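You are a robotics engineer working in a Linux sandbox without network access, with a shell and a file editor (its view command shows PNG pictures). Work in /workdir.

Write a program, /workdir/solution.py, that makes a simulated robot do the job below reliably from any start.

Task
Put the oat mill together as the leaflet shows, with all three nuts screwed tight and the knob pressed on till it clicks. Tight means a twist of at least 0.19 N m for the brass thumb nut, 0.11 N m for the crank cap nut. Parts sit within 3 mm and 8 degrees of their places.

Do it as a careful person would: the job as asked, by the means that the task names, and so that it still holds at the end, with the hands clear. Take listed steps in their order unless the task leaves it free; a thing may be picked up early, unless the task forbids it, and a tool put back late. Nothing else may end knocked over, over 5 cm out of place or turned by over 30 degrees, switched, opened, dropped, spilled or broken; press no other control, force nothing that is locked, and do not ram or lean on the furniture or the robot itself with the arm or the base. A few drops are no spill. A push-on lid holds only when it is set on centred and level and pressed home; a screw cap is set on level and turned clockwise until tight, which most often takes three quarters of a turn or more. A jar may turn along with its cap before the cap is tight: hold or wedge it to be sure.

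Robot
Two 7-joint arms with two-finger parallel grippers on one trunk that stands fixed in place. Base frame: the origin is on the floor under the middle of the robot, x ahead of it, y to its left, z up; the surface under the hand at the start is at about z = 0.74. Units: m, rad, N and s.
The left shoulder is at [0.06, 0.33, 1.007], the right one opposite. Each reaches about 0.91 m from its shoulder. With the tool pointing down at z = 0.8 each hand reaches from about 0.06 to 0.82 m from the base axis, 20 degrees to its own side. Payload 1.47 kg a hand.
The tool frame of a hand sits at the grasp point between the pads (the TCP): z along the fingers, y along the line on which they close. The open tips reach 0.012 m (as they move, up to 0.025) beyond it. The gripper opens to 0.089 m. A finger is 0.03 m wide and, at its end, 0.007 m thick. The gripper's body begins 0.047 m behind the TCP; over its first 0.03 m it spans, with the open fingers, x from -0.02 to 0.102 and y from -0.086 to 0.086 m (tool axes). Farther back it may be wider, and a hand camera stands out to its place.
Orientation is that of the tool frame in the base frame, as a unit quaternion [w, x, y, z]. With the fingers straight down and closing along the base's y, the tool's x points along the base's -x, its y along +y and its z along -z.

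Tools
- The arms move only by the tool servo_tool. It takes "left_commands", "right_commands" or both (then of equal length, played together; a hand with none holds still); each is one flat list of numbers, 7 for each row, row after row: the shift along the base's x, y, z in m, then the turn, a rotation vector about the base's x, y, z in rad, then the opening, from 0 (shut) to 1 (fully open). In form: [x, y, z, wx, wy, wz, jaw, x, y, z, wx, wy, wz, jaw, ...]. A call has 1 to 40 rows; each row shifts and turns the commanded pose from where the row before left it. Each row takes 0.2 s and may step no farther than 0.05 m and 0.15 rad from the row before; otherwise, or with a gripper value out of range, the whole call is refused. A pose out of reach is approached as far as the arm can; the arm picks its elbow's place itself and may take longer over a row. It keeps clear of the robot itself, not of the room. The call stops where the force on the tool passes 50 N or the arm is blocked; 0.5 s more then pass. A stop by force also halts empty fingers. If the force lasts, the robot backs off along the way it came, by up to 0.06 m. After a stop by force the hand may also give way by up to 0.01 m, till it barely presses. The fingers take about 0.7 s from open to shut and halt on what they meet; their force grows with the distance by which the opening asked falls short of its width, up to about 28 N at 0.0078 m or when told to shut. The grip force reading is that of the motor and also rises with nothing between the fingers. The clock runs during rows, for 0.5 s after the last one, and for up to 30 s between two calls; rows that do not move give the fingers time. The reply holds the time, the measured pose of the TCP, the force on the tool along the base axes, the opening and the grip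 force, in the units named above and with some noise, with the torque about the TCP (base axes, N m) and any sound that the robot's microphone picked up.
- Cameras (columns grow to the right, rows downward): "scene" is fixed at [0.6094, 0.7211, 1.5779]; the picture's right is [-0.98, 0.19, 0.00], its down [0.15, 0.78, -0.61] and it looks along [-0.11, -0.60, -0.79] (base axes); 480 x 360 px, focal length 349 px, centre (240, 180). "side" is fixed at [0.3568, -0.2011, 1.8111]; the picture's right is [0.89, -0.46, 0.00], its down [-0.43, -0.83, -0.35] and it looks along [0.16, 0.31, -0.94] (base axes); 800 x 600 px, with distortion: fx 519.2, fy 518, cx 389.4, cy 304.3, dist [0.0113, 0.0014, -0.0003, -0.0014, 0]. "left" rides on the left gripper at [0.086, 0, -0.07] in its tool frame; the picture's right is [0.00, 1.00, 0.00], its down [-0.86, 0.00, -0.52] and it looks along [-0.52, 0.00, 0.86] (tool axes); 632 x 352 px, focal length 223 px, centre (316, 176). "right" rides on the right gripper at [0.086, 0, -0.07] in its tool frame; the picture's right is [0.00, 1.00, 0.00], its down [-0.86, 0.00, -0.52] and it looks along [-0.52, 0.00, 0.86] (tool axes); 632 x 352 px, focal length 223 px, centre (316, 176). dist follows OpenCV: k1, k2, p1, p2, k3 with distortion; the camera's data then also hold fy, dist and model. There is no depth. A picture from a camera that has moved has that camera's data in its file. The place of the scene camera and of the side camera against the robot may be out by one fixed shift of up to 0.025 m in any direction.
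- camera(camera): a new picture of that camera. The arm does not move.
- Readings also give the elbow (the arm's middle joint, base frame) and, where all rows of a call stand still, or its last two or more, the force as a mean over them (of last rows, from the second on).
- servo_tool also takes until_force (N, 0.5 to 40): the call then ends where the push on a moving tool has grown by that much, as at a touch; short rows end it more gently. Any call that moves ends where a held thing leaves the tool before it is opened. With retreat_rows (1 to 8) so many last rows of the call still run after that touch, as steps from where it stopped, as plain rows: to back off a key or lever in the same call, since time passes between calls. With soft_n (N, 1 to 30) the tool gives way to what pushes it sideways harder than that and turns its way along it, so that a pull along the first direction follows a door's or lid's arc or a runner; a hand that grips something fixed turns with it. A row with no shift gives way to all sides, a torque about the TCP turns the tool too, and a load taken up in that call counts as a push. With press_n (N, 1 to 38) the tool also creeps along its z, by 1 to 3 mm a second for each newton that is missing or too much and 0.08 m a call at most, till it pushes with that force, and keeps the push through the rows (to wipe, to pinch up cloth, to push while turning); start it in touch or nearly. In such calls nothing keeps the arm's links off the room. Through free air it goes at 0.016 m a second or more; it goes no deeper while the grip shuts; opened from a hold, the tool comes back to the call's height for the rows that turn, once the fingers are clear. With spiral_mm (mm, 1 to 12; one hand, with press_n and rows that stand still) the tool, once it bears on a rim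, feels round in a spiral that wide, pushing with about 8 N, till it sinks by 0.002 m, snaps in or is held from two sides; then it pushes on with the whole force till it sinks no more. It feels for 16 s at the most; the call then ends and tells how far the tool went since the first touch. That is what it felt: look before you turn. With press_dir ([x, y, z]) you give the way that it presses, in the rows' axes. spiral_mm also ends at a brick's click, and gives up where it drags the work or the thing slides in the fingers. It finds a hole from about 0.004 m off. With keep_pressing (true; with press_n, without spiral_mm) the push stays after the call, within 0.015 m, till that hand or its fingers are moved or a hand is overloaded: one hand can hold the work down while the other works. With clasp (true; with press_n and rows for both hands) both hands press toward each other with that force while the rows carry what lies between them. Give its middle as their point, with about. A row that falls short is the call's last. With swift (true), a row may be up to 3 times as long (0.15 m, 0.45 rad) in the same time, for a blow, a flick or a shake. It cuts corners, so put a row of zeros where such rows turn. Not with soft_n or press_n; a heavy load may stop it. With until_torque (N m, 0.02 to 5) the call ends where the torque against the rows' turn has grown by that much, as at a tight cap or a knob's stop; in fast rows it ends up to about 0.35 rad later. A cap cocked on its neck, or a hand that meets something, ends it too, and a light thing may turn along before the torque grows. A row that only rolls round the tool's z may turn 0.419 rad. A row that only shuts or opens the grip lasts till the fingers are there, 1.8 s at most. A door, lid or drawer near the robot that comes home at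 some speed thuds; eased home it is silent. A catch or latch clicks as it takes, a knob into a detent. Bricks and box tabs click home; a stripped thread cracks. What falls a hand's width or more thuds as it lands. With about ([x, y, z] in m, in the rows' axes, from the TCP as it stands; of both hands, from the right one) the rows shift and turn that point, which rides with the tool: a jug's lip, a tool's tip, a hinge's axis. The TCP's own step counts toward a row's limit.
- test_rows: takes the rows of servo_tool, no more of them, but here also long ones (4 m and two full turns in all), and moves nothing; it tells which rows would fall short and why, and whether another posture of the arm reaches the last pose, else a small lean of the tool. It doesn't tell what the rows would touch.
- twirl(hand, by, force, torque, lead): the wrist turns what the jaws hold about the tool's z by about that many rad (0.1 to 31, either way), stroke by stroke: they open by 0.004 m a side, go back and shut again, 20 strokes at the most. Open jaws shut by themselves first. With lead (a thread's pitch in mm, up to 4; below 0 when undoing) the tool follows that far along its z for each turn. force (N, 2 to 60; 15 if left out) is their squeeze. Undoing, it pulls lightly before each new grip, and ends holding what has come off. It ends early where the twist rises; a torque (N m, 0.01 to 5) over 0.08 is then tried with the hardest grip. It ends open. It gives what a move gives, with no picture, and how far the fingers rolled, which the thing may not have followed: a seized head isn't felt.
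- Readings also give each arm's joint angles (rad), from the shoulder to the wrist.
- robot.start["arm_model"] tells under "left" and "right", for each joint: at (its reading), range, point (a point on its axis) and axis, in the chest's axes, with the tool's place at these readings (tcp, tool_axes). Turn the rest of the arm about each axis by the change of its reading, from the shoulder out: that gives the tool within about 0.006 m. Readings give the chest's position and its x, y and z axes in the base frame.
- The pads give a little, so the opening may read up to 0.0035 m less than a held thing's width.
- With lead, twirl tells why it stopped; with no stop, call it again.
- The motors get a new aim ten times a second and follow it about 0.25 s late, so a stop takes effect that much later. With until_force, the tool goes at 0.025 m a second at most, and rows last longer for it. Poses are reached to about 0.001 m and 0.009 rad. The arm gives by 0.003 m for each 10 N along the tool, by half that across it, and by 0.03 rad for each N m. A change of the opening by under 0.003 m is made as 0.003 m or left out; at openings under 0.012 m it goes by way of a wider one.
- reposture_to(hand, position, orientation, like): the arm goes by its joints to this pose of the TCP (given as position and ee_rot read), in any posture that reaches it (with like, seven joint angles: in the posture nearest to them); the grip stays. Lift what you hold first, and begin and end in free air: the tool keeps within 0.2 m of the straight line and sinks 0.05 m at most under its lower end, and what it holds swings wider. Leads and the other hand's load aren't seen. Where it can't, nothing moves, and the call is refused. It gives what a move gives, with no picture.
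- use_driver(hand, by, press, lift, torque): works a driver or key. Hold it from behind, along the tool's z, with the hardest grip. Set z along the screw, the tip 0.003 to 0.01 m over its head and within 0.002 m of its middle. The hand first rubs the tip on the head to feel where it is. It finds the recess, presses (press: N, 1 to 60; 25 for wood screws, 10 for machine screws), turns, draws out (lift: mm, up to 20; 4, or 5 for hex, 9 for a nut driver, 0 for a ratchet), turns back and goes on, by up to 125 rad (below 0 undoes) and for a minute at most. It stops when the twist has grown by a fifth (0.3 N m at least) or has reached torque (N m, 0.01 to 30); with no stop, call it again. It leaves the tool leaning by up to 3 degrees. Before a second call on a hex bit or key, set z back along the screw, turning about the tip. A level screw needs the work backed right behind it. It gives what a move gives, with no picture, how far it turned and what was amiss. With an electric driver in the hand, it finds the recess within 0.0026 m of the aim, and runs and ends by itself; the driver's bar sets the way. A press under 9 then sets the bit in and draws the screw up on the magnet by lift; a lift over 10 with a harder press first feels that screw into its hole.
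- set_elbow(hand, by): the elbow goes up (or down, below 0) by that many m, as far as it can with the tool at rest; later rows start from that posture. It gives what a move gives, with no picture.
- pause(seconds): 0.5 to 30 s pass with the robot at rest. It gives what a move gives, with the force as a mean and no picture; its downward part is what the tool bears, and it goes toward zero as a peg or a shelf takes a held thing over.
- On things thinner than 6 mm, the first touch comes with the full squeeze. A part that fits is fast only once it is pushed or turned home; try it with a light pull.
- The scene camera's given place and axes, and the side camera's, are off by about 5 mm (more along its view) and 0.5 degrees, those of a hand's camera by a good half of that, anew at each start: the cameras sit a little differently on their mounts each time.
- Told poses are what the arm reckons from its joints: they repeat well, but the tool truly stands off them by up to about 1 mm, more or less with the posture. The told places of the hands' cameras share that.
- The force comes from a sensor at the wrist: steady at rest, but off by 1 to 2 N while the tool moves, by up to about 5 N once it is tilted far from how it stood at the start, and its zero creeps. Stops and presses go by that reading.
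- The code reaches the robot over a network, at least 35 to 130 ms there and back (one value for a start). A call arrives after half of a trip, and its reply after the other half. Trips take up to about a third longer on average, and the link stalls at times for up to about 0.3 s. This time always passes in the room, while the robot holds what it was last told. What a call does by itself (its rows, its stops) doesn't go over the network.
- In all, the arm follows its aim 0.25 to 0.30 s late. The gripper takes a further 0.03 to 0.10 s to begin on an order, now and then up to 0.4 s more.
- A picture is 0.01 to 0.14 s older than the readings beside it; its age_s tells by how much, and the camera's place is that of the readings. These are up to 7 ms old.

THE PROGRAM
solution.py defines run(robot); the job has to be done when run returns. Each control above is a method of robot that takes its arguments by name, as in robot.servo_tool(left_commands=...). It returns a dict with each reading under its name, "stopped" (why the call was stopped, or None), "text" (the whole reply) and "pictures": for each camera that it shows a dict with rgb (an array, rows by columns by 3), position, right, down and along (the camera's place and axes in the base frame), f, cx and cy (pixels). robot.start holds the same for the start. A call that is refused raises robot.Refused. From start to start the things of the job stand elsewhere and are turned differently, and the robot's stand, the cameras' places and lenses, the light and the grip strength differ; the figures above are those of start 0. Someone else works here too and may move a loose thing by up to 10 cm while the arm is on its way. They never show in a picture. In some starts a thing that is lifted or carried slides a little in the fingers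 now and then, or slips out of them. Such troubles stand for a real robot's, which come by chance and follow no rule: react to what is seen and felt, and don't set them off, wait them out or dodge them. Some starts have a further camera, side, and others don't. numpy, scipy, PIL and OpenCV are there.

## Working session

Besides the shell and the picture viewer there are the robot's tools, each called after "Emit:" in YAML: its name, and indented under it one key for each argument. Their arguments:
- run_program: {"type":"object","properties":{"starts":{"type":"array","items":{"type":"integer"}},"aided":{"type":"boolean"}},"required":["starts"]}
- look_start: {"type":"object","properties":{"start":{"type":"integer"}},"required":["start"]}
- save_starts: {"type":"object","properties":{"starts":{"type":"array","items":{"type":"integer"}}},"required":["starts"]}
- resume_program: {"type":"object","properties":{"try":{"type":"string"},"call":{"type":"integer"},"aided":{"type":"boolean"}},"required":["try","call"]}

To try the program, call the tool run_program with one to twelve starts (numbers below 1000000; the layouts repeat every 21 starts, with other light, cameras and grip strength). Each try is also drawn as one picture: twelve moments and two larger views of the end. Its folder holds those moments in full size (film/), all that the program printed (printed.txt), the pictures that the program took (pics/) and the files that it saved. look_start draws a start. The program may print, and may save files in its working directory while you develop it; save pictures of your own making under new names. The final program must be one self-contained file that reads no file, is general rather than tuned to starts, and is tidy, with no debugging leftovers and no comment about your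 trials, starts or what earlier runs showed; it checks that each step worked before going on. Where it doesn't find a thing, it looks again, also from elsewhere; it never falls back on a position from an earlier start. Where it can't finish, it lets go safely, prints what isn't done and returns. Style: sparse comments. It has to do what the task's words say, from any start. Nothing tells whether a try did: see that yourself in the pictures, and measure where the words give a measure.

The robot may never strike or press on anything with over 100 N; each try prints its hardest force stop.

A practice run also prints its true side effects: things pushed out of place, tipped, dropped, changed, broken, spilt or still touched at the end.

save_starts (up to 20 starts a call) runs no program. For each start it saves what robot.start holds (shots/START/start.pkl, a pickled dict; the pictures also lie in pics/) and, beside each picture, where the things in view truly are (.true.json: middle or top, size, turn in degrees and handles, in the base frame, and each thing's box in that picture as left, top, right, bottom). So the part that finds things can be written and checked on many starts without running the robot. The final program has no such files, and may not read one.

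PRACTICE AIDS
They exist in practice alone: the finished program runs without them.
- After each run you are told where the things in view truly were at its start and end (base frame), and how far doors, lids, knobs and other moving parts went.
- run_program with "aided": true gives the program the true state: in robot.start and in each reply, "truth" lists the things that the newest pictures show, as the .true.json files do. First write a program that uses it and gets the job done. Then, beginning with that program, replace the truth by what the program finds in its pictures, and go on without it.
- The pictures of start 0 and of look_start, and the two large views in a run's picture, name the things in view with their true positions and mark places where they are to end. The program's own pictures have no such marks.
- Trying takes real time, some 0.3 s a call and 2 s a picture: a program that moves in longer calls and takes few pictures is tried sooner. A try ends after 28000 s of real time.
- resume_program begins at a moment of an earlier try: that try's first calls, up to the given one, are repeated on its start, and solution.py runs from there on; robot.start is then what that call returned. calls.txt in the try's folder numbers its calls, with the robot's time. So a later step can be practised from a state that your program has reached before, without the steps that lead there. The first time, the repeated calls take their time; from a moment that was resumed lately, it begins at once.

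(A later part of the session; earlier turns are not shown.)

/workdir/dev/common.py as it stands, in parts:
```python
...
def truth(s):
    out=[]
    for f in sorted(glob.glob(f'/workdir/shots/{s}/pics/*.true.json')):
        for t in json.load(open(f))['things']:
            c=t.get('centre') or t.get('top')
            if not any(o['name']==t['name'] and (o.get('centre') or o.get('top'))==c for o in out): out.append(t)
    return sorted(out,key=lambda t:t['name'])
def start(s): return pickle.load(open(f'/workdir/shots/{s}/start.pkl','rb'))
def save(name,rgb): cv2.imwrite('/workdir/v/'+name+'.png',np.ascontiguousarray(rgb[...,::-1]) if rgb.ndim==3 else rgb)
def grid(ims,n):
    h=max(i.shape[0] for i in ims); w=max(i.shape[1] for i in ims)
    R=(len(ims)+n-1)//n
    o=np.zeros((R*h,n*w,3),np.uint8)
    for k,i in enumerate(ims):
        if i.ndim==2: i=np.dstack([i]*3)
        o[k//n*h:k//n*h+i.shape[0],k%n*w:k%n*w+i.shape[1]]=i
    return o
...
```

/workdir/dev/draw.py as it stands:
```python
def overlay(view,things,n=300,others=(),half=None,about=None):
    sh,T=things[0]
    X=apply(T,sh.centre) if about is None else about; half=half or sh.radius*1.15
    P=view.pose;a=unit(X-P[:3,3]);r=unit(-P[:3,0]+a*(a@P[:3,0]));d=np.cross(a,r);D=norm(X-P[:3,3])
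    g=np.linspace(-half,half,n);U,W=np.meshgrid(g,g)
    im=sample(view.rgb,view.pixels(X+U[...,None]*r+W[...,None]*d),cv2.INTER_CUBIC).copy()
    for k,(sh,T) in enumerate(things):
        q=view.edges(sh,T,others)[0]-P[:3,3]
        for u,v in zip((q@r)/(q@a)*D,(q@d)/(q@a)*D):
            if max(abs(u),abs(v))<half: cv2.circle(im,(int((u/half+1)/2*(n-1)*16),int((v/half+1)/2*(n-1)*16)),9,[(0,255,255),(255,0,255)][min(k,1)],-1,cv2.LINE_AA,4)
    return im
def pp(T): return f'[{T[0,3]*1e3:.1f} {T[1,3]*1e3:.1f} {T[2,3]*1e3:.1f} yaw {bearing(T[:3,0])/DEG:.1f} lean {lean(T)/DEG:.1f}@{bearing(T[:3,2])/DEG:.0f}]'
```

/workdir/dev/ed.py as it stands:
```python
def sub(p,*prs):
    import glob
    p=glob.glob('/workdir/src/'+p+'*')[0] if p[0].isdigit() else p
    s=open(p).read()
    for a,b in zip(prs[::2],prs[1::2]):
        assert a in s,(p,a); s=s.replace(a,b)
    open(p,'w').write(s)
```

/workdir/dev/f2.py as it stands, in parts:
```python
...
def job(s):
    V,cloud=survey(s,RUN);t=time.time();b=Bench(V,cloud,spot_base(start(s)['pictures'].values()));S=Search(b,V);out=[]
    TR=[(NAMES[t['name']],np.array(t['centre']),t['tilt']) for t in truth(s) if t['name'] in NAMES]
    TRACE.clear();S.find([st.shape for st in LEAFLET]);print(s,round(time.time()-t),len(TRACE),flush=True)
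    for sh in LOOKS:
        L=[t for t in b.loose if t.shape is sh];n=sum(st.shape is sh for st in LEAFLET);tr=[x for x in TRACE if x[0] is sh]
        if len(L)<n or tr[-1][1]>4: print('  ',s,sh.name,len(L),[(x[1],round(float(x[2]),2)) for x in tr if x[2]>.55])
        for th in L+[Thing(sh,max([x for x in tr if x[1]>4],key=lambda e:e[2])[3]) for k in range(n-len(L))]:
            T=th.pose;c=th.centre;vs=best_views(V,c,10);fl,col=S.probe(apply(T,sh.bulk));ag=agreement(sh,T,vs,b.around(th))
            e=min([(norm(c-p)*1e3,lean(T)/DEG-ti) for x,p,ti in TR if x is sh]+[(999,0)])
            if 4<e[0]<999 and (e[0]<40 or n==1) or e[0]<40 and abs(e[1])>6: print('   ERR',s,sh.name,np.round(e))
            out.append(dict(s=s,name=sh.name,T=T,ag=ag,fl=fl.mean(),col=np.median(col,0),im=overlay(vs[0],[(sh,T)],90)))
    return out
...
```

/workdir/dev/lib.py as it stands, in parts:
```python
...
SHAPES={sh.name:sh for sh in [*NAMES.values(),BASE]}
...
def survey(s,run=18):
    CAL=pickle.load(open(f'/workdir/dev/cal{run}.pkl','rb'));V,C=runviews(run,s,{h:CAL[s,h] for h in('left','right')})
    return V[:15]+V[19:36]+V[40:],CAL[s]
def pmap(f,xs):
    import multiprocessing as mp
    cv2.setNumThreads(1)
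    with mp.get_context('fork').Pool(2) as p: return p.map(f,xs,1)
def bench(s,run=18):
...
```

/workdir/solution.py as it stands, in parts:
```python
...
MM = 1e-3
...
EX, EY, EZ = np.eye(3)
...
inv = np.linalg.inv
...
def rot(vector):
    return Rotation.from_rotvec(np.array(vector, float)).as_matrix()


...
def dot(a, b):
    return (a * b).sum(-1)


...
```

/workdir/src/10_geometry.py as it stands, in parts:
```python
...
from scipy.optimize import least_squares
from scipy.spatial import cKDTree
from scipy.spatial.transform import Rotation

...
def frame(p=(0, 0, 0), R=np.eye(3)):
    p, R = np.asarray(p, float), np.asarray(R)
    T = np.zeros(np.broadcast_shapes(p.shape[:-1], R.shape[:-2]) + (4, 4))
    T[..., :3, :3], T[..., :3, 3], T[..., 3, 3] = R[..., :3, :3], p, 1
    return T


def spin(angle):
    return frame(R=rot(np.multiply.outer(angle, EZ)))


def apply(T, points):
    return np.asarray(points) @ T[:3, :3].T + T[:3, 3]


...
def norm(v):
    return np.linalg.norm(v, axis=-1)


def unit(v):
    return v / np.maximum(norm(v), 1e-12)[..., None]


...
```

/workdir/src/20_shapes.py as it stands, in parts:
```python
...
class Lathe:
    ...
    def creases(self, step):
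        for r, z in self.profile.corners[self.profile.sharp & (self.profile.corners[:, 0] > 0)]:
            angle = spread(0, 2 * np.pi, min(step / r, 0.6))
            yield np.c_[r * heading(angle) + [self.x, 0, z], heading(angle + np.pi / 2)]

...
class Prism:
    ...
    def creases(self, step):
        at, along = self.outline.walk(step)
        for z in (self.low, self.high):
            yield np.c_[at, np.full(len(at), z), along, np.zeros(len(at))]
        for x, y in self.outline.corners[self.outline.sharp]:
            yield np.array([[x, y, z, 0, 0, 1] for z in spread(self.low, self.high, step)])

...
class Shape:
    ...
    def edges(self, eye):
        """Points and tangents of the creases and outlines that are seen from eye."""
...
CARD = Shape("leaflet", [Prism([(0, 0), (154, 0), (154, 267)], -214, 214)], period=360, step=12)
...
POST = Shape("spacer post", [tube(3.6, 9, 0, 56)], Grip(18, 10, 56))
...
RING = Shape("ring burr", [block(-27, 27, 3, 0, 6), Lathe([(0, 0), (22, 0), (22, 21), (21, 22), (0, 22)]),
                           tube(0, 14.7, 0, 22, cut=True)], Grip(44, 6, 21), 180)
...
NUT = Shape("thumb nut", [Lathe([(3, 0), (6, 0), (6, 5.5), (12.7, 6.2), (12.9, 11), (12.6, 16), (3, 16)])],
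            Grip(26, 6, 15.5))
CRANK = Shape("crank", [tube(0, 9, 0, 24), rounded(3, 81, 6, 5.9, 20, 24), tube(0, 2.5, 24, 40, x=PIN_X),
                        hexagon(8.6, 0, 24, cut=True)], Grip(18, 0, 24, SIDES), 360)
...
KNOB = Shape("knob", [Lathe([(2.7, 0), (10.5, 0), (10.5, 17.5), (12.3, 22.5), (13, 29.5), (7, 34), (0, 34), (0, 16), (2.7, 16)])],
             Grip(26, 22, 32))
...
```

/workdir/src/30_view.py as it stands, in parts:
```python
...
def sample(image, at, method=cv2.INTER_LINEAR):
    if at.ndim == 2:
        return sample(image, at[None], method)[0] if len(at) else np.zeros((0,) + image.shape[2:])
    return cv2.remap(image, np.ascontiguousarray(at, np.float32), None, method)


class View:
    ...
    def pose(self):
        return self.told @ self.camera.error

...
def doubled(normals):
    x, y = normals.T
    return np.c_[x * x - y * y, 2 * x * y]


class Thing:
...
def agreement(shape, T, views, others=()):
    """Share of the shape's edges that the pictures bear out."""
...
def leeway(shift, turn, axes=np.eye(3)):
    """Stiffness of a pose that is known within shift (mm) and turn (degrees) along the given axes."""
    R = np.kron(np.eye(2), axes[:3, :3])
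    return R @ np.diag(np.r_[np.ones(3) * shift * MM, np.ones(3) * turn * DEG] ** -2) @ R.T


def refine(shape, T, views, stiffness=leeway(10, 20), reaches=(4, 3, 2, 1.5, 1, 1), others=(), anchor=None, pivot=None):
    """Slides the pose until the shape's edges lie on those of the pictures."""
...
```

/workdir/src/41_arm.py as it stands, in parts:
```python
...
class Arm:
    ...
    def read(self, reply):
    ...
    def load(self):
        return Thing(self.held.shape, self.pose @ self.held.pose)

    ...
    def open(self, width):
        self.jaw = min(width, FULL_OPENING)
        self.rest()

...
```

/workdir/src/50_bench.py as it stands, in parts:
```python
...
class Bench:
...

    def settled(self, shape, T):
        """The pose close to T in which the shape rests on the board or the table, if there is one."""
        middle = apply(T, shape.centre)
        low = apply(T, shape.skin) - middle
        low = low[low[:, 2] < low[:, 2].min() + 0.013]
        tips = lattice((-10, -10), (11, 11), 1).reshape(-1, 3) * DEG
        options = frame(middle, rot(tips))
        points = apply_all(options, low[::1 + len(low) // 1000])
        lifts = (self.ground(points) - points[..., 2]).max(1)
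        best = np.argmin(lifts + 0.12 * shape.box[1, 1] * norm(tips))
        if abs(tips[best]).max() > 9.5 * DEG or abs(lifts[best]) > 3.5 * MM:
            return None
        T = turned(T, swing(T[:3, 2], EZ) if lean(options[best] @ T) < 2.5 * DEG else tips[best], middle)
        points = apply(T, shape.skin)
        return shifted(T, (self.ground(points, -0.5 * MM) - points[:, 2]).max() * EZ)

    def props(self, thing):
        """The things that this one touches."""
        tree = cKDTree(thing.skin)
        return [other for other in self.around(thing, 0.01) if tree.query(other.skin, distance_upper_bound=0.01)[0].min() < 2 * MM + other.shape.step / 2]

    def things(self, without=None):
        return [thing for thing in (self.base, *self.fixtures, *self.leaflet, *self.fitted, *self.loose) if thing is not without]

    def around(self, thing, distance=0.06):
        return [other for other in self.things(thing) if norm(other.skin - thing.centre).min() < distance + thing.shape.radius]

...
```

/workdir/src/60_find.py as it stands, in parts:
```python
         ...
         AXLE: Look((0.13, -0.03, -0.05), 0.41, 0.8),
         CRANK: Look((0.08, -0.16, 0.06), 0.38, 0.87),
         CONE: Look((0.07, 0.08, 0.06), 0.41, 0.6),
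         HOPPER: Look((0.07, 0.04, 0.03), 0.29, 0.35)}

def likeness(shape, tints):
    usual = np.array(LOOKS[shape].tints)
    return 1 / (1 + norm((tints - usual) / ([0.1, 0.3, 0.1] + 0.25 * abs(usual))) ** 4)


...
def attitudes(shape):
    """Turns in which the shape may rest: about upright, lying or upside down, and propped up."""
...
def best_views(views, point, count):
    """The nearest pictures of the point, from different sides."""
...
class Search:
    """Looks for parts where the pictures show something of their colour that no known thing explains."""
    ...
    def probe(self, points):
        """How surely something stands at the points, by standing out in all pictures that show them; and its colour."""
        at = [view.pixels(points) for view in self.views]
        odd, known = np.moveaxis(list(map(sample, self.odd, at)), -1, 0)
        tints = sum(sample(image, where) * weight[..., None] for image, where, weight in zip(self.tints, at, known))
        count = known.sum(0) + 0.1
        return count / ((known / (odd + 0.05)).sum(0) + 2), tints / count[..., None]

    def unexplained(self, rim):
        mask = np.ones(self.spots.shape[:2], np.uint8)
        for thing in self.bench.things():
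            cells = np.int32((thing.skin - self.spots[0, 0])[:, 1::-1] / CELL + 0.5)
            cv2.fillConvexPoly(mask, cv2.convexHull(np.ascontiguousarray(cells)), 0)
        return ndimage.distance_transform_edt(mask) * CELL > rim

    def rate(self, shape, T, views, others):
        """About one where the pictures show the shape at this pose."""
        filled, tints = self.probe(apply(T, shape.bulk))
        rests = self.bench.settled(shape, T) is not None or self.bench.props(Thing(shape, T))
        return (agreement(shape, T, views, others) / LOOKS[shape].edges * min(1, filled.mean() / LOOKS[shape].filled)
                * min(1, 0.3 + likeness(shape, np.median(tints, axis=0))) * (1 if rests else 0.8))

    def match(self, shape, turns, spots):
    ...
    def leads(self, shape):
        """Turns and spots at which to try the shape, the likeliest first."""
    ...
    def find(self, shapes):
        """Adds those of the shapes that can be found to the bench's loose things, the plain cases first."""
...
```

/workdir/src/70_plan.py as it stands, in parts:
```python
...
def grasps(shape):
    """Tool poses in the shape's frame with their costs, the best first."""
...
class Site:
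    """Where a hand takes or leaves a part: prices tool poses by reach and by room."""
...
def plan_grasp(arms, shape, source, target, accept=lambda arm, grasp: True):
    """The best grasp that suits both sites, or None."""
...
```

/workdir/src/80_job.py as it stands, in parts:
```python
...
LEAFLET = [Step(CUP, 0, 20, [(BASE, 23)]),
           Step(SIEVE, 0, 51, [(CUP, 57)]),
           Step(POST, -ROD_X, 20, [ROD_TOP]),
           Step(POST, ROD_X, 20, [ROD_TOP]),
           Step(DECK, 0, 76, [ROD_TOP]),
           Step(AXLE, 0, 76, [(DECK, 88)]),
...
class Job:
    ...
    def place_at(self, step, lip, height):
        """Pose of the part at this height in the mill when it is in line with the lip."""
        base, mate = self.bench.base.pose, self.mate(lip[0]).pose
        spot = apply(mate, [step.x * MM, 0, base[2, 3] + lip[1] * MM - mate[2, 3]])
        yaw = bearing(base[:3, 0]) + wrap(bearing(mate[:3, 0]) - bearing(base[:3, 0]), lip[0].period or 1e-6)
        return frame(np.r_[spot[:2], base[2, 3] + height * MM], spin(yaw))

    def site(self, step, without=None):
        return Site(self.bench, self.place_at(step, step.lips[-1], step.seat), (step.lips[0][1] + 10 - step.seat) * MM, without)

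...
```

View /workdir/v/a.png

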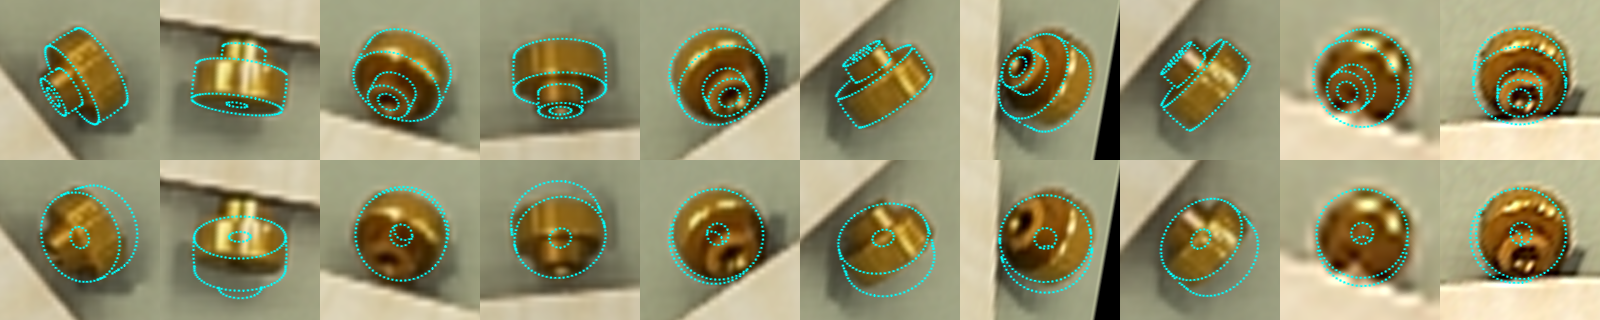

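```bash
cd /workdir/dev && cat > q.py <<'E'
from ed import sub
s=open('/workdir/src/50_bench.py').read()
a=s.index('    def settled');b=s.index('    def things(')
open('/workdir/src/50_bench.py','w').write(s[:a]+s[b:])
sub('10','from scipy.spatial import cKDTree\n','')
sub('60','''        rests = self.bench.settled(shape, T) is not None or self.bench.props(Thing(shape, T))
''','',' * (1 if rests else 0.8))',')')
E
python q.py; cat > q.py <<'E'
from lib import *
R=pickle.load(open('found18.pkl','rb'))
def job(s):
    b=bench(s);V,_=survey(s);S=Search(b,V);o=[]
    for x in R:
        if x['s']==s:
            sh=SHAPES[x['name']];r=[]
            for d in (1,2.5):
                f=S.probe(apply(x['T'],sh.hull-d*MM*unit(sh.hull-sh.centre)))[0];r+=[f.mean(),np.percentile(f,20)]
            o.append((x['name'],s,r))
    if s in(1,6,7):
        b.loose=[Thing(SHAPES[x['name']],x['T']) for x in R if x['s']==s and x['name']!='spacer post']
        p=np.max([f*likeness(POST,t) for f,t in S.layers],0)*S.unexplained(3*MM);cv2.imwrite(f'/tmp/p{s}.png',np.uint8(255*np.dstack([p,p,S.layers[0][0]]).clip(0,1))[30:250,40:460])
    return o
O=sum(pmap(job,range(12)),[])
for sh in LOOKS: r=np.array([o[2] for o in O if o[0]==sh.name]);print(sh.name,np.sort(r,0)[0].round(2),np.sort(r,0)[1].round(2),np.median(r,0).round(2))
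V,cloud=survey(6);S=Search(bench(6),V);c=np.array([.557,-.334,.753]);vs=best_views(V,c,10)
T=refine(NUT,frame(c,spin(-np.pi/2)[:3,:3]@rot(EY*np.pi/2))@frame(-NUT.centre),vs,leeway(1,3))
for d in(1,2.5): f=S.probe(apply(T,NUT.hull-d*MM*unit(NUT.hull-NUT.centre)))[0];print(f.mean(),np.percentile(f,20))
save('a',grid([cv2.imread(f'/tmp/p{s}.png') for s in(1,6,7)],3))
E
python q.py
```

```text
burr deck [0.76 0.75 0.77 0.84] [0.88 0.8  0.92 0.87] [0.9  0.83 0.94 0.92]
bridge [0.73 0.5  0.74 0.52] [0.77 0.73 0.77 0.76] [0.89 0.85 0.92 0.91]
thumb nut [0.79 0.71 0.81 0.74] [0.84 0.75 0.84 0.84] [0.93 0.91 0.93 0.92]
knob [0.58 0.05 0.6  0.05] [0.89 0.87 0.89 0.88] [0.95 0.94 0.95 0.94]
ring burr [0.89 0.83 0.91 0.9 ] [0.91 0.87 0.92 0.91] [0.95 0.93 0.95 0.94]
cap nut [0.94 0.94 0.94 0.94] [0.94 0.94 0.94 0.94] [0.95 0.95 0.95 0.95]
spacer post [0.84 0.75 0.85 0.76] [0.87 0.77 0.88 0.79] [0.93 0.91 0.94 0.94]
flour cup [0.67 0.48 0.73 0.61] [0.72 0.58 0.74 0.67] [0.76 0.64 0.81 0.75]
flour sieve [0.88 0.8  0.91 0.88] [0.89 0.82 0.91 0.89] [0.92 0.89 0.93 0.92]
axle [0.81 0.6  0.82 0.64] [0.81 0.61 0.83 0.67] [0.85 0.71 0.87 0.77]
crank [0.72 0.74 0.75 0.8 ] [0.83 0.76 0.88 0.86] [0.87 0.82 0.89 0.87]
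cone burr [0.58 0.52 0.61 0.53] [0.65 0.56 0.67 0.53] [0.72 0.64 0.72 0.63]
hopper [0.33 0.28 0.36 0.31] [0.37 0.29 0.39 0.31] [0.46 0.36 0.5  0.42]
0.9336277 0.92719287
0.93414474 0.92719287
```

View /workdir/v/a.png

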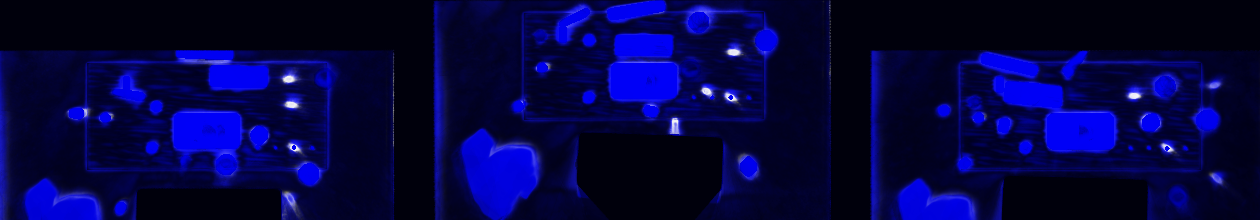

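```bash
cd /workdir/dev && sed -i 's/fl,col=S.probe/fl,col,_=S.probe/' f2.py && time python f2.py 18 'range(12)' | grep -v ' ag ' | grep '^ '; cat > p1.py <<'E'
from lib import *
import sys
RUN=int(sys.argv[1]);R=pickle.load(open(f'found{RUN}.pkl','rb'))
class Rob: pass
def mkjob(s):
    r=Rob();r.start=start(s);J=Job(r);b=J.bench=bench(s,RUN);b.loose=[Thing(SHAPES[x['name']],x['T']) for x in R if x['s']==s]
    for a in J.arms: a.pose=a.aim=a.parking
    return J,b
def job(s):
    J,b=mkjob(s);o=[];t0=time.time()
    for st in LEAFLET:
        t=time.time();p,th,pose,site=plan_fetch(b,J.arms,st.shape,functools.partial(J.site,st));t=time.time()-t
        o.append(f"{st.shape.name.split()[-1][:3] if 'burr' not in st.shape.name[4:] else st.shape.name[:3]} {p.cost:.1f}{p.arm.side[0] if p.arm else ''}{'*' if site else ''}"+(f'({t:.0f}s)' if t>5 else ''))
        b.loose.remove(th);th.pose=J.place_at(st,st.lips[-1],st.seat);b.fitted.append(th)
    print(s,b.base.pose[:2,3].round(2),' '.join(o),flush=True)
if __name__=='__main__': pmap(job,eval(sys.argv[2]))
E
rm cache_b*; timeout 280 python p1.py 18 'range(12)'
```

```text
   1 spacer post 4 [(0, 1.1), (0, 1.13), (0, 1.05), (0, 0.89), (0, 0.9)]
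   0 spacer post 4 [(0, 0.96), (0, 1.1), (0, 1.03), (0, 0.85), (0, 1.08)]
   2 spacer post 4 [(0, 1.02), (0, 1.02), (0, 1.0), (0, 0.84), (0, 0.84), (0, 1.03)]
   7 spacer post 4 [(0, 1.05), (0, 1.07), (0, 0.88), (0, 0.77), (0, 1.02)]
   6 thumb nut 2 [(0, 1.41), (0, 0.81), (1, 0.74), (0, 0.81), (1, 0.74), (2, 0.84), (1, 0.62), (0, 0.79), (0, 0.81), (1, 0.74), (2, 0.81)]
   ERR 6 thumb nut [  6. -39.]
   6 ring burr 1 [(0, 0.86), (1, 0.77), (0, 0.85), (0, 0.87), (1, 0.73), (0, 0.96)]
   6 spacer post 4 [(0, 1.17), (0, 1.06), (0, 1.07), (0, 1.16)]
   11 spacer post 4 [(0, 1.02), (0, 1.06), (0, 1.0), (0, 1.04)]
1 [ 0.63 -0.01] cup 1.0l sie 4.8l pos 1.5l(8s) pos 1.5l(6s) dec 3.2l axl 0.7r con 2.2r rin 6.2l(7s) hop 1.4l pos 0.7l pos 1.2l bri 3.4l(11s) nut 1.6l(6s) nut 3.7r(6s) cra 0.9r nut 2.9r(7s) kno 2.7r
real	3m57.503s
user	7m40.368s
sys	0m2.864s
```

```bash
cd /workdir/dev && cat > q.py <<'E'
from lib import *
R=pickle.load(open('found18.pkl','rb'))
def job(a):
    s,sh=a;b=bench(s);V,_=survey(s);S=Search(b,V);o=[]
    b.loose=[Thing(SHAPES[x['name']],x['T']) for x in R if x['s']==s and list(LOOKS).index(SHAPES[x['name']])<list(LOOKS).index(sh) and not (s==6 and x['name']=='thumb nut')]
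    S.find([st.shape for st in LEAFLET if st.shape is sh],ROUNDS[:3])
    for k,(r,T) in S.tried.items():
        if .75<r<.91:
            for v in best_views(V,apply(T,sh.centre),3): o.append(cv2.putText(overlay(v,[(sh,T)],150),f'{s} {r:.2f}',(2,12),0,.45,(255,0,0),1))
    return o
save('a',grid(sum(pmap(job,[(0,POST),(1,POST),(2,POST),(7,POST),(6,RING)]),[]),12))
E
python q.py
```

```text
multiprocessing.pool.RemoteTraceback: 
"""
Traceback (most recent call last):
  File "/workdir/dev/q.py", line 5, in job
    b.loose=[Thing(SHAPES[x['name']],x['T']) for x in R if x['s']==s and list(LOOKS).index(SHAPES[x['name']])<list(LOOKS).index(sh) and not (s==6 and x['name']=='thumb nut')]
                                                                                                              ~~~~~~~~~~~~~~~~~^^^^
ValueError: <lib.Shape object at 0x7fb40e766450> is not in list
"""

The above exception was the direct cause of the following exception:

Traceback (most recent call last):
  File "/workdir/dev/q.py", line 11, in <module>
    save('a',grid(sum(pmap(job,[(0,POST),(1,POST),(2,POST),(7,POST),(6,RING)]),[]),12))
                      ~~~~^^^^^^^^^^^^^^^^^^^^^^^^^^^^^^^^^^^^^^^^^^^^^^^^^^^^
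  File "/workdir/dev/lib.py", line 34, in pmap
    with mp.get_context('fork').Pool(2) as p: return p.map(f,xs,1)
                                                     ~~~~~^^^^^^^^
ValueError: <lib.Shape object at 0x7fb40e766450> is not in list
```

View /workdir/v/a.png

```text
The path /workdir/v/a.png does not exist. Please provide a valid path.
```

```bash
cd /workdir/dev && sed -i 's/s,sh=a;/s=a;sh=RING if s==6 else POST;/; s/\[(0,POST).*(6,RING)\]/[0,1,2,7,6]/' q.py && python q.py 2>&1 | tail -3
```

```text
(no output)
```

View /workdir/v/a.png

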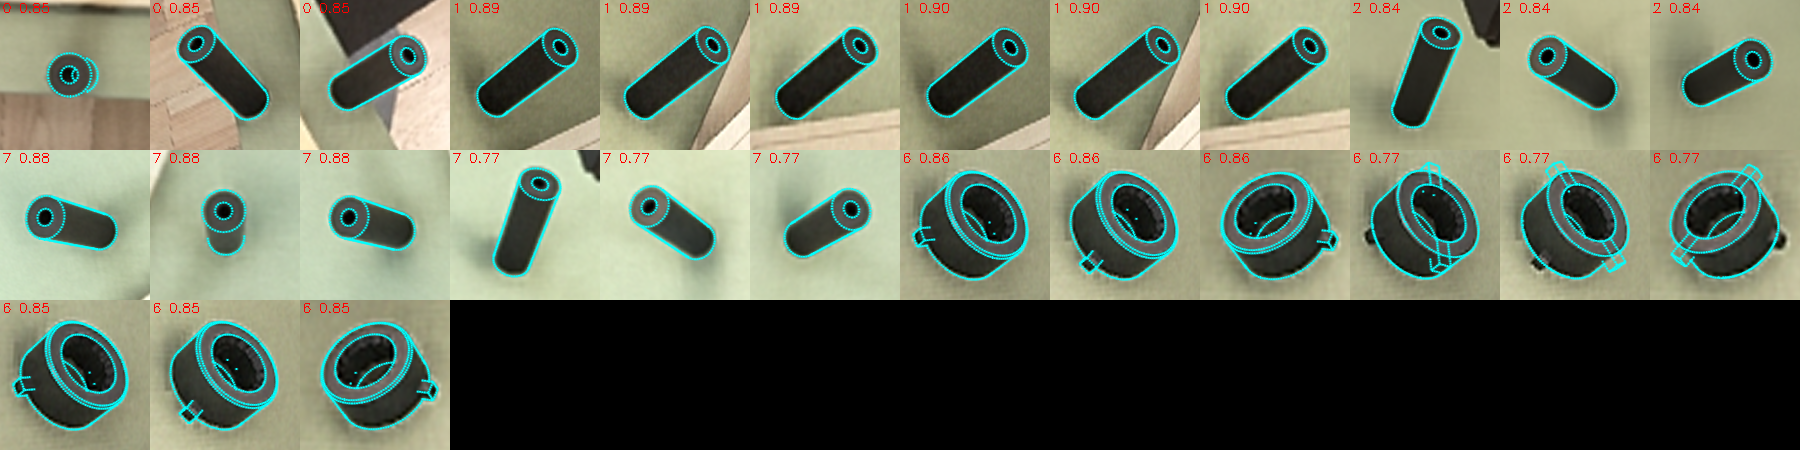

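```bash
cd /workdir/dev && cat > q.py <<'E'
from ed import sub
sub('30','''    """Share of the shape's edges that the pictures bear out."""
    found = []
    for view in views:
        _, at, normals, _ = view.edges(shape, T, others)
        found.append(dot(sample(view.grain, at), doubled(normals)))
    found = np.concatenate(found)
    return found.sum() / (len(found) + 10)''','''    """Share of the shape's edges that the pictures bear out; its outline counts for more than its creases."""
    found, count = 0, 20
    for view in views:
        _, at, normals, _ = view.edges(shape, T, others)
        if len(at):
            beyond = normals @ cv2.convexHull(np.ascontiguousarray(at, np.float32))[:, 0].T - dot(normals, at)[:, None]
            weights = np.where(np.minimum(beyond.max(1), -beyond.min(1)) < 0.7, 3, 1)
            found += weights @ dot(sample(view.grain, at), doubled(normals))
            count += weights.sum()
    return found / count''')
sub('60','min(1, 0.3 + colour)','min(1, 0.45 + colour)')
E
python q.py; cat > q.py <<'E'
from lib import *
R=pickle.load(open('found18.pkl','rb'))
def job(s):
    b=bench(s);V,_=survey(s);b.loose=[Thing(SHAPES[x['name']],x['T']) for x in R if x['s']==s]
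    return [(t.shape.name,agreement(t.shape,t.pose,best_views(V,t.centre,10),b.around(t))) for t in b.loose]
O=sum(pmap(job,range(12)),[])
for sh in LOOKS: r=np.sort([o[1] for o in O if o[0]==sh.name]);print(sh.name,r[[0,1,len(r)//2,-1]].round(2))
V,cloud=survey(6);c=np.array([.557,-.334,.753]);vs=best_views(V,c,10)
T=refine(NUT,frame(c,spin(-np.pi/2)[:3,:3]@rot(EY*np.pi/2))@frame(-NUT.centre),vs,leeway(1,3));print(agreement(NUT,T,vs))
print([(sh.name,len(grasps(sh.grip))) for sh in LOOKS],len(grasps(PIN_GRIP)))
E
python q.py; cat > q.py <<'E'
import sys;sys.argv=['',18]
from p1 import *
J,b=mkjob(0)
for st in LEAFLET:
    th=[t for t in b.loose if t.shape is st.shape][0];t=time.time();p=plan_grasp(J.arms,st.shape,st.shape.grip,Site(b,th.pose,LIFT,th),J.site(st,th));print(st.shape.name,pp(th.pose),round(p.cost,1),round(time.time()-t,1),flush=True)
    b.loose.remove(th);th.pose=J.place_at(st,st.lips[-1],st.seat);b.fitted.append(th)
E
timeout 300 python q.py
```

```text
burr deck [0.45 0.47 0.5  0.55]
bridge [0.53 0.55 0.66 0.71]
thumb nut [0.44 0.57 0.66 0.76]
knob [0.56 0.59 0.64 0.73]
ring burr [0.53 0.54 0.61 0.68]
cap nut [0.72 0.75 0.77 0.79]
spacer post [0.65 0.66 0.71 0.78]
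flour cup [0.42 0.43 0.49 0.55]
flour sieve [0.39 0.42 0.46 0.55]
axle [0.4  0.4  0.43 0.47]
crank [0.33 0.37 0.43 0.45]
cone burr [0.32 0.39 0.43 0.5 ]
hopper [0.25 0.27 0.34 0.43]
0.46478564890779267
[('burr deck', 1295), ('bridge', 1813), ('thumb nut', 684), ('knob', 713), ('ring burr', 1020), ('cap nut', 837), ('spacer post', 1342), ('flour cup', 1342), ('flour sieve', 903), ('axle', 1342), ('crank', 1342), ('cone burr', 778), ('hopper', 966)] 1020
flour cup [433.9 244.3 749.0 yaw 180.0 lean 0.0@-94] 0.7 0.2
flour sieve [481.0 444.9 749.0 yaw 77.3 lean 0.0@-90] 2.9 2.6
spacer post [728.7 99.4 749.0 yaw -29.9 lean 0.0@39] 1.5 1.7
spacer post [681.9 350.0 749.0 yaw 90.1 lean 0.0@54] inf 12.0
burr deck [477.3 33.5 749.0 yaw 30.7 lean 0.0@104] 3.1 4.2
axle [682.6 -76.3 750.6 yaw 150.2 lean 0.2@85] 0.8 0.2
cone burr [723.1 -264.5 749.0 yaw -119.8 lean 0.0@175] 2.1 1.0
ring burr [511.8 240.2 749.0 yaw 27.5 lean 0.0@-167] 6.2 5.8
hopper [555.7 462.6 746.2 yaw 90.0 lean 13.1@89] 1.3 0.4
spacer post [722.9 483.0 740.0 yaw -180.0 lean 0.0@-148] 0.7 0.0
spacer post [681.9 349.8 749.0 yaw -90.1 lean 0.0@-21] 0.7 0.0
bridge [415.8 -131.5 746.6 yaw 98.3 lean 14.2@180] 3.6 8.9
thumb nut [481.5 177.3 749.0 yaw 180.0 lean 0.0@56] 1.6 0.3
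thumb nut [733.2 -146.0 749.0 yaw 76.6 lean 0.0@13] 1.6 0.2
crank [485.1 -179.0 751.4 yaw -90.1 lean 13.9@-93] 1.6 2.7
cap nut [592.6 -215.7 749.0 yaw 77.3 lean 0.0@6] 4.3 6.5
knob [522.6 -351.1 752.7 yaw -26.4 lean 86.0@-23] 2.8 1.0
```

```bash
cd /workdir/dev && cat > q.py <<'E'
from ed import sub
sub('60','0.47, 0.75','0.49, 0.75','0.6, 0.7)','0.58, 0.7)','0.48, 1)','0.52, 1)','0.52, 0.95','0.6, 0.95','0.54, 0.95','0.58, 0.95','0.72, 1','0.75, 1','0.65, 0.9)','0.68, 0.9)','0.5, 0.55','0.46, 0.55','0.48, 0.85','0.44, 0.85','0.38, 0.8','0.39, 0.8','0.41, 0.55','0.4, 0.55','0.28, 0.3','0.29, 0.3',
'''                    best = max(best, self.tried[key], key=lambda entry: entry[0])
''','''                    if self.tried[key][0] > best[0] and not self.bench.is_taken(Thing(shape, self.tried[key][1])):
                        best = self.tried[key]
''')
sub('50','''    def free_spots''','''    def is_taken(self, thing):
        """Whether a known part fills much of the same room."""
        for other in self.loose:
            local = apply(inv(other.pose), thing.skin)
            if ((local > other.shape.box[0] - MM) & (local < other.shape.box[1] + MM)).all(1).mean() > 0.35:
                return True
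        return False

    def free_spots''')
sub('70','''        for site in resting_sites(bench, thing, overturned):
            if best()[0].cost < 2 * REGRASP:
                return best()
            onward = 0 if overturned else plan_grasp(arms, shape, shape.grip, site, target_without(thing)).cost
            for grip in (shape.grip, PIN_GRIP)[:1 + (shape is CRANK)] if onward + REGRASP < best()[0].cost else ():
                plan = plan_grasp(arms, shape, grip, source, site, overturned)
                options.append((plan._replace(cost=max(plan.cost, onward) / 2 + REGRASP), thing, source.pose, site))
''','''        for grip in (shape.grip, PIN_GRIP)[:1 + (shape is CRANK)]:
            if best()[0].cost < FAIR or plan_grasp(arms, shape, grip, source, source, overturned).arm is None:
                continue
            for site in resting_sites(bench, thing, overturned):
                plan = plan_grasp(arms, shape, grip, source, site, overturned)
                onward = plan if overturned or not plan.arm else plan_grasp(arms, shape, shape.grip, site, target_without(thing))
                options.append((plan._replace(cost=(FAIR + max(plan.cost, onward.cost)) / 2), thing, source.pose, site))
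                if best()[0].cost < FAIR:
                    break
''','REGRASP = 3.5','FAIR = 7.5')
sub('f2.py',"    for sh in LOOKS:\n        L=","    for x,p,ti in TR:\n        if not any(t.shape is x and norm(t.centre-p)<.005 for t in b.loose): print('   MISSED',s,x.name)\n    for sh in LOOKS:\n        L=")
E
python q.py;  time python f2.py 18 'range(12)' | grep -v ' ag ' | grep '^ '; timeout 330 python p1.py 18 '[7,0,2,3,4,5]'
```

```text
   3 spacer post 4 [(0, 1.11), (0, 1.03), (0, 1.12), (0, 1.04), (0, 1.07)]
   5 spacer post 4 [(0, 0.99), (0, 1.03), (0, 0.99), (0, 0.98), (0, 1.08)]
   MISSED 6 spacer post
   6 thumb nut 2 [(0, 1.43), (0, 0.88), (1, 0.89), (0, 0.88), (1, 0.89), (2, 0.88), (1, 0.71), (0, 0.86)]
   6 spacer post 3 [(0, 1.18), (0, 1.06), (0, 1.07), (0, 1.18), (0, 1.05), (0, 1.06), (0, 1.06), (0, 1.17)]
   6 crank 1 [(0, 0.85)]
   11 spacer post 4 [(0, 1.03), (0, 1.07), (0, 1.12), (0, 1.06), (0, 1.09), (0, 0.99), (1, 0.66), (0, 1.09)]
0 [0.63 0.09] cup 0.7l sie 2.9l pos 1.5r(7s) pos 1.5l(5s) dec 3.1l axl 0.8r con 2.1r rin 6.2l(6s) hop 1.3l pos 0.7l pos 0.7l bri 3.6r(9s) nut 1.5l nut 1.5r cra 1.6r nut 4.0r(7s) kno 2.8r
2 [ 0.63 -0.06] cup 0.7l sie 4.8l pos 1.5l(7s) pos 1.5l(5s) dec 4.0r axl 0.7r con 2.2r rin 5.5l(6s) hop 1.4l pos 0.7l pos 0.9l bri 2.9r(8s) nut 1.6r nut 2.2r cra 1.1r nut 2.9r(6s) kno 2.7r
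7 [0.63 0.09] cup 0.7l sie 2.9l pos 1.5r(7s) pos 1.5l(5s) dec 3.1l axl 0.8r con 2.1r rin 6.3l(6s) hop 1.4l pos 0.7l pos 0.7l bri 3.4l(10s) nut 3.1r(8s) nut 1.6r cra 8.0l*(152s) nut 4.3r(6s) kno 2.8l
4 [0.68 0.09] cup 0.7l sie 2.9l pos 1.5l(6s) pos 1.5l dec 4.0l axl 1.0r con 2.0r rin 6.4l*(13s) hop 1.4l pos 0.7l pos 0.8l bri 3.4l(9s) nut 1.6l nut 2.3r cra 0.9l nut 5.7r(7s) kno 4.0r
5 [0.68 0.04] cup 0.8l sie 2.9l pos 1.5r(6s) pos 1.5l dec 4.5l axl 0.9r con 2.1r rin 6.4l hop 1.4l pos 0.7l pos 0.9l bri 3.6l(8s) nut 1.6l nut 1.8r cra 1.0l nut 4.9r(7s) kno inf(9s)
real	3m52.005s
user	7m1.641s
sys	0m2.596s
```

```bash
cd /workdir/dev && cat > q.py <<'E'
import sys;sys.argv=['',18]
from p1 import *
J,b=mkjob(6);V,_=survey(6);S=Search(b,V);ims=[]
print([t for t in truth(6) if 'post' in t['name'] and t['tilt']>5])
for k,sp in S.leads(POST)[:2]:
    r,T=S.match(POST,attitudes(POST)[k],sp);vs=best_views(V,sp.mean(0),10);print(k,sp.mean(0),r,pp(T),clearness(POST,T,vs),np.c_[S.probe(apply(T,POST.hull))[::2]].T.round(1),np.median(S.probe(apply(T,POST.bulk))[1],0))
    ims+=[overlay(v,[(POST,T)],250,half=.06) for v in vs[:2]]
J,b=mkjob(5);V,_=survey(5);th=[t for t in b.loose if t.shape is KNOB][0];print(pp(th.pose),pp(b.leaflet[0].pose));ims+=[overlay(v,[(KNOB,th.pose),(CARD,b.leaflet[0].pose)],250,half=.08) for v in best_views(V,th.centre,4)]
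J,b=mkjob(3);V,_=survey(3)
for st in LEAFLET:
    th=[t for t in b.loose if t.shape is st.shape][0];t=time.time();p=plan_grasp(J.arms,st.shape,st.shape.grip,Site(b,th.pose,LIFT,th),J.site(st,th))
    if p.cost>6: print(st.shape.name,pp(th.pose),round(p.cost,1),round(time.time()-t,1),flush=True);ims+=[overlay(v,[(th.shape,th.pose)],250,half=.1) for v in best_views(V,th.centre,2)]
    b.loose.remove(th);th.pose=J.place_at(st,st.lips[-1],st.seat);b.fitted.append(th)
print(pp(b.base.pose));save('a',grid(ims,7))
E
timeout 400 python q.py
```

```text
[{'name': 'spacer post', 'centre': [0.625, 0.133, 0.752], 'size': [0.018, 0.018, 0.056], 'yaw': 69.0, 'tilt': 82, 'foot_top_z': [0.737, 0.767], 'box': [217, 191, 232, 218]}]
0 [0.6041 0.132  0.7419] 0.1686347848805659 [601.9 134.2 746.8 yaw -16.3 lean 31.6@-20] 0.32602511664424483 [[1.  1.  1.  1.  1.  1.  1.  1.  1.  1.  1.  1.  1.  1.  1.  1.  1.  1.  1.  1.  0.5 0.4 0.5 0.7 0.6 0.6 0.1 0.1 0.6 0.1 0.6 0.1 0.4 0.1 0.1 0.4 0.3 0.1]
 [0.9 0.9 0.9 0.9 0.9 0.9 0.9 0.9 0.9 0.9 0.9 0.9 0.9 0.9 0.9 0.9 0.9 0.9 0.9 0.9 0.7 0.7 0.6 0.4 0.7 0.7 0.  0.  0.7 0.  0.7 0.  0.6 0.  0.  0.6 0.3 0. ]] [ 0.0686 -0.533   0.0155]
1 [0.6041 0.132  0.7419] 0.3272241632582314 [650.2 132.4 756.1 yaw -7.3 lean 90.6@171] 0.5263569994149052 [[0.1 0.1 0.1 0.1 0.1 0.1 0.1 0.1 0.1 0.1 0.1 0.1 0.1 0.1 0.1 0.1 0.1 0.1 0.1 1.  0.5 0.6 0.7 0.7 0.5 0.5 0.6 0.6 0.6 0.6 0.7 0.6 0.9 0.9 0.7 1.  1.  0.9]
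 [0.  0.  0.  0.  0.  0.  0.  0.  0.  0.  0.  0.  0.  0.  0.  0.  0.  0.  0.  0.6 0.9 0.9 0.9 0.9 0.9 0.9 0.9 0.9 0.9 0.9 0.9 0.9 0.9 0.9 0.9 0.9 0.9 0.9]] [ 0.087  -0.6514  0.0278]
[820.8 -127.4 751.9 yaw 57.2 lean 84.3@64] [843.3 51.0 740.1 yaw -0.5 lean 90.0@-90]
bridge [417.6 427.3 746.3 yaw 93.6 lean 30.9@-176] inf 13.6
crank [479.7 -170.5 750.4 yaw -52.2 lean 14.4@-42] 9.6 9.7
[632.2 90.2 747.9 yaw -90.0 lean 0.0@112]
```

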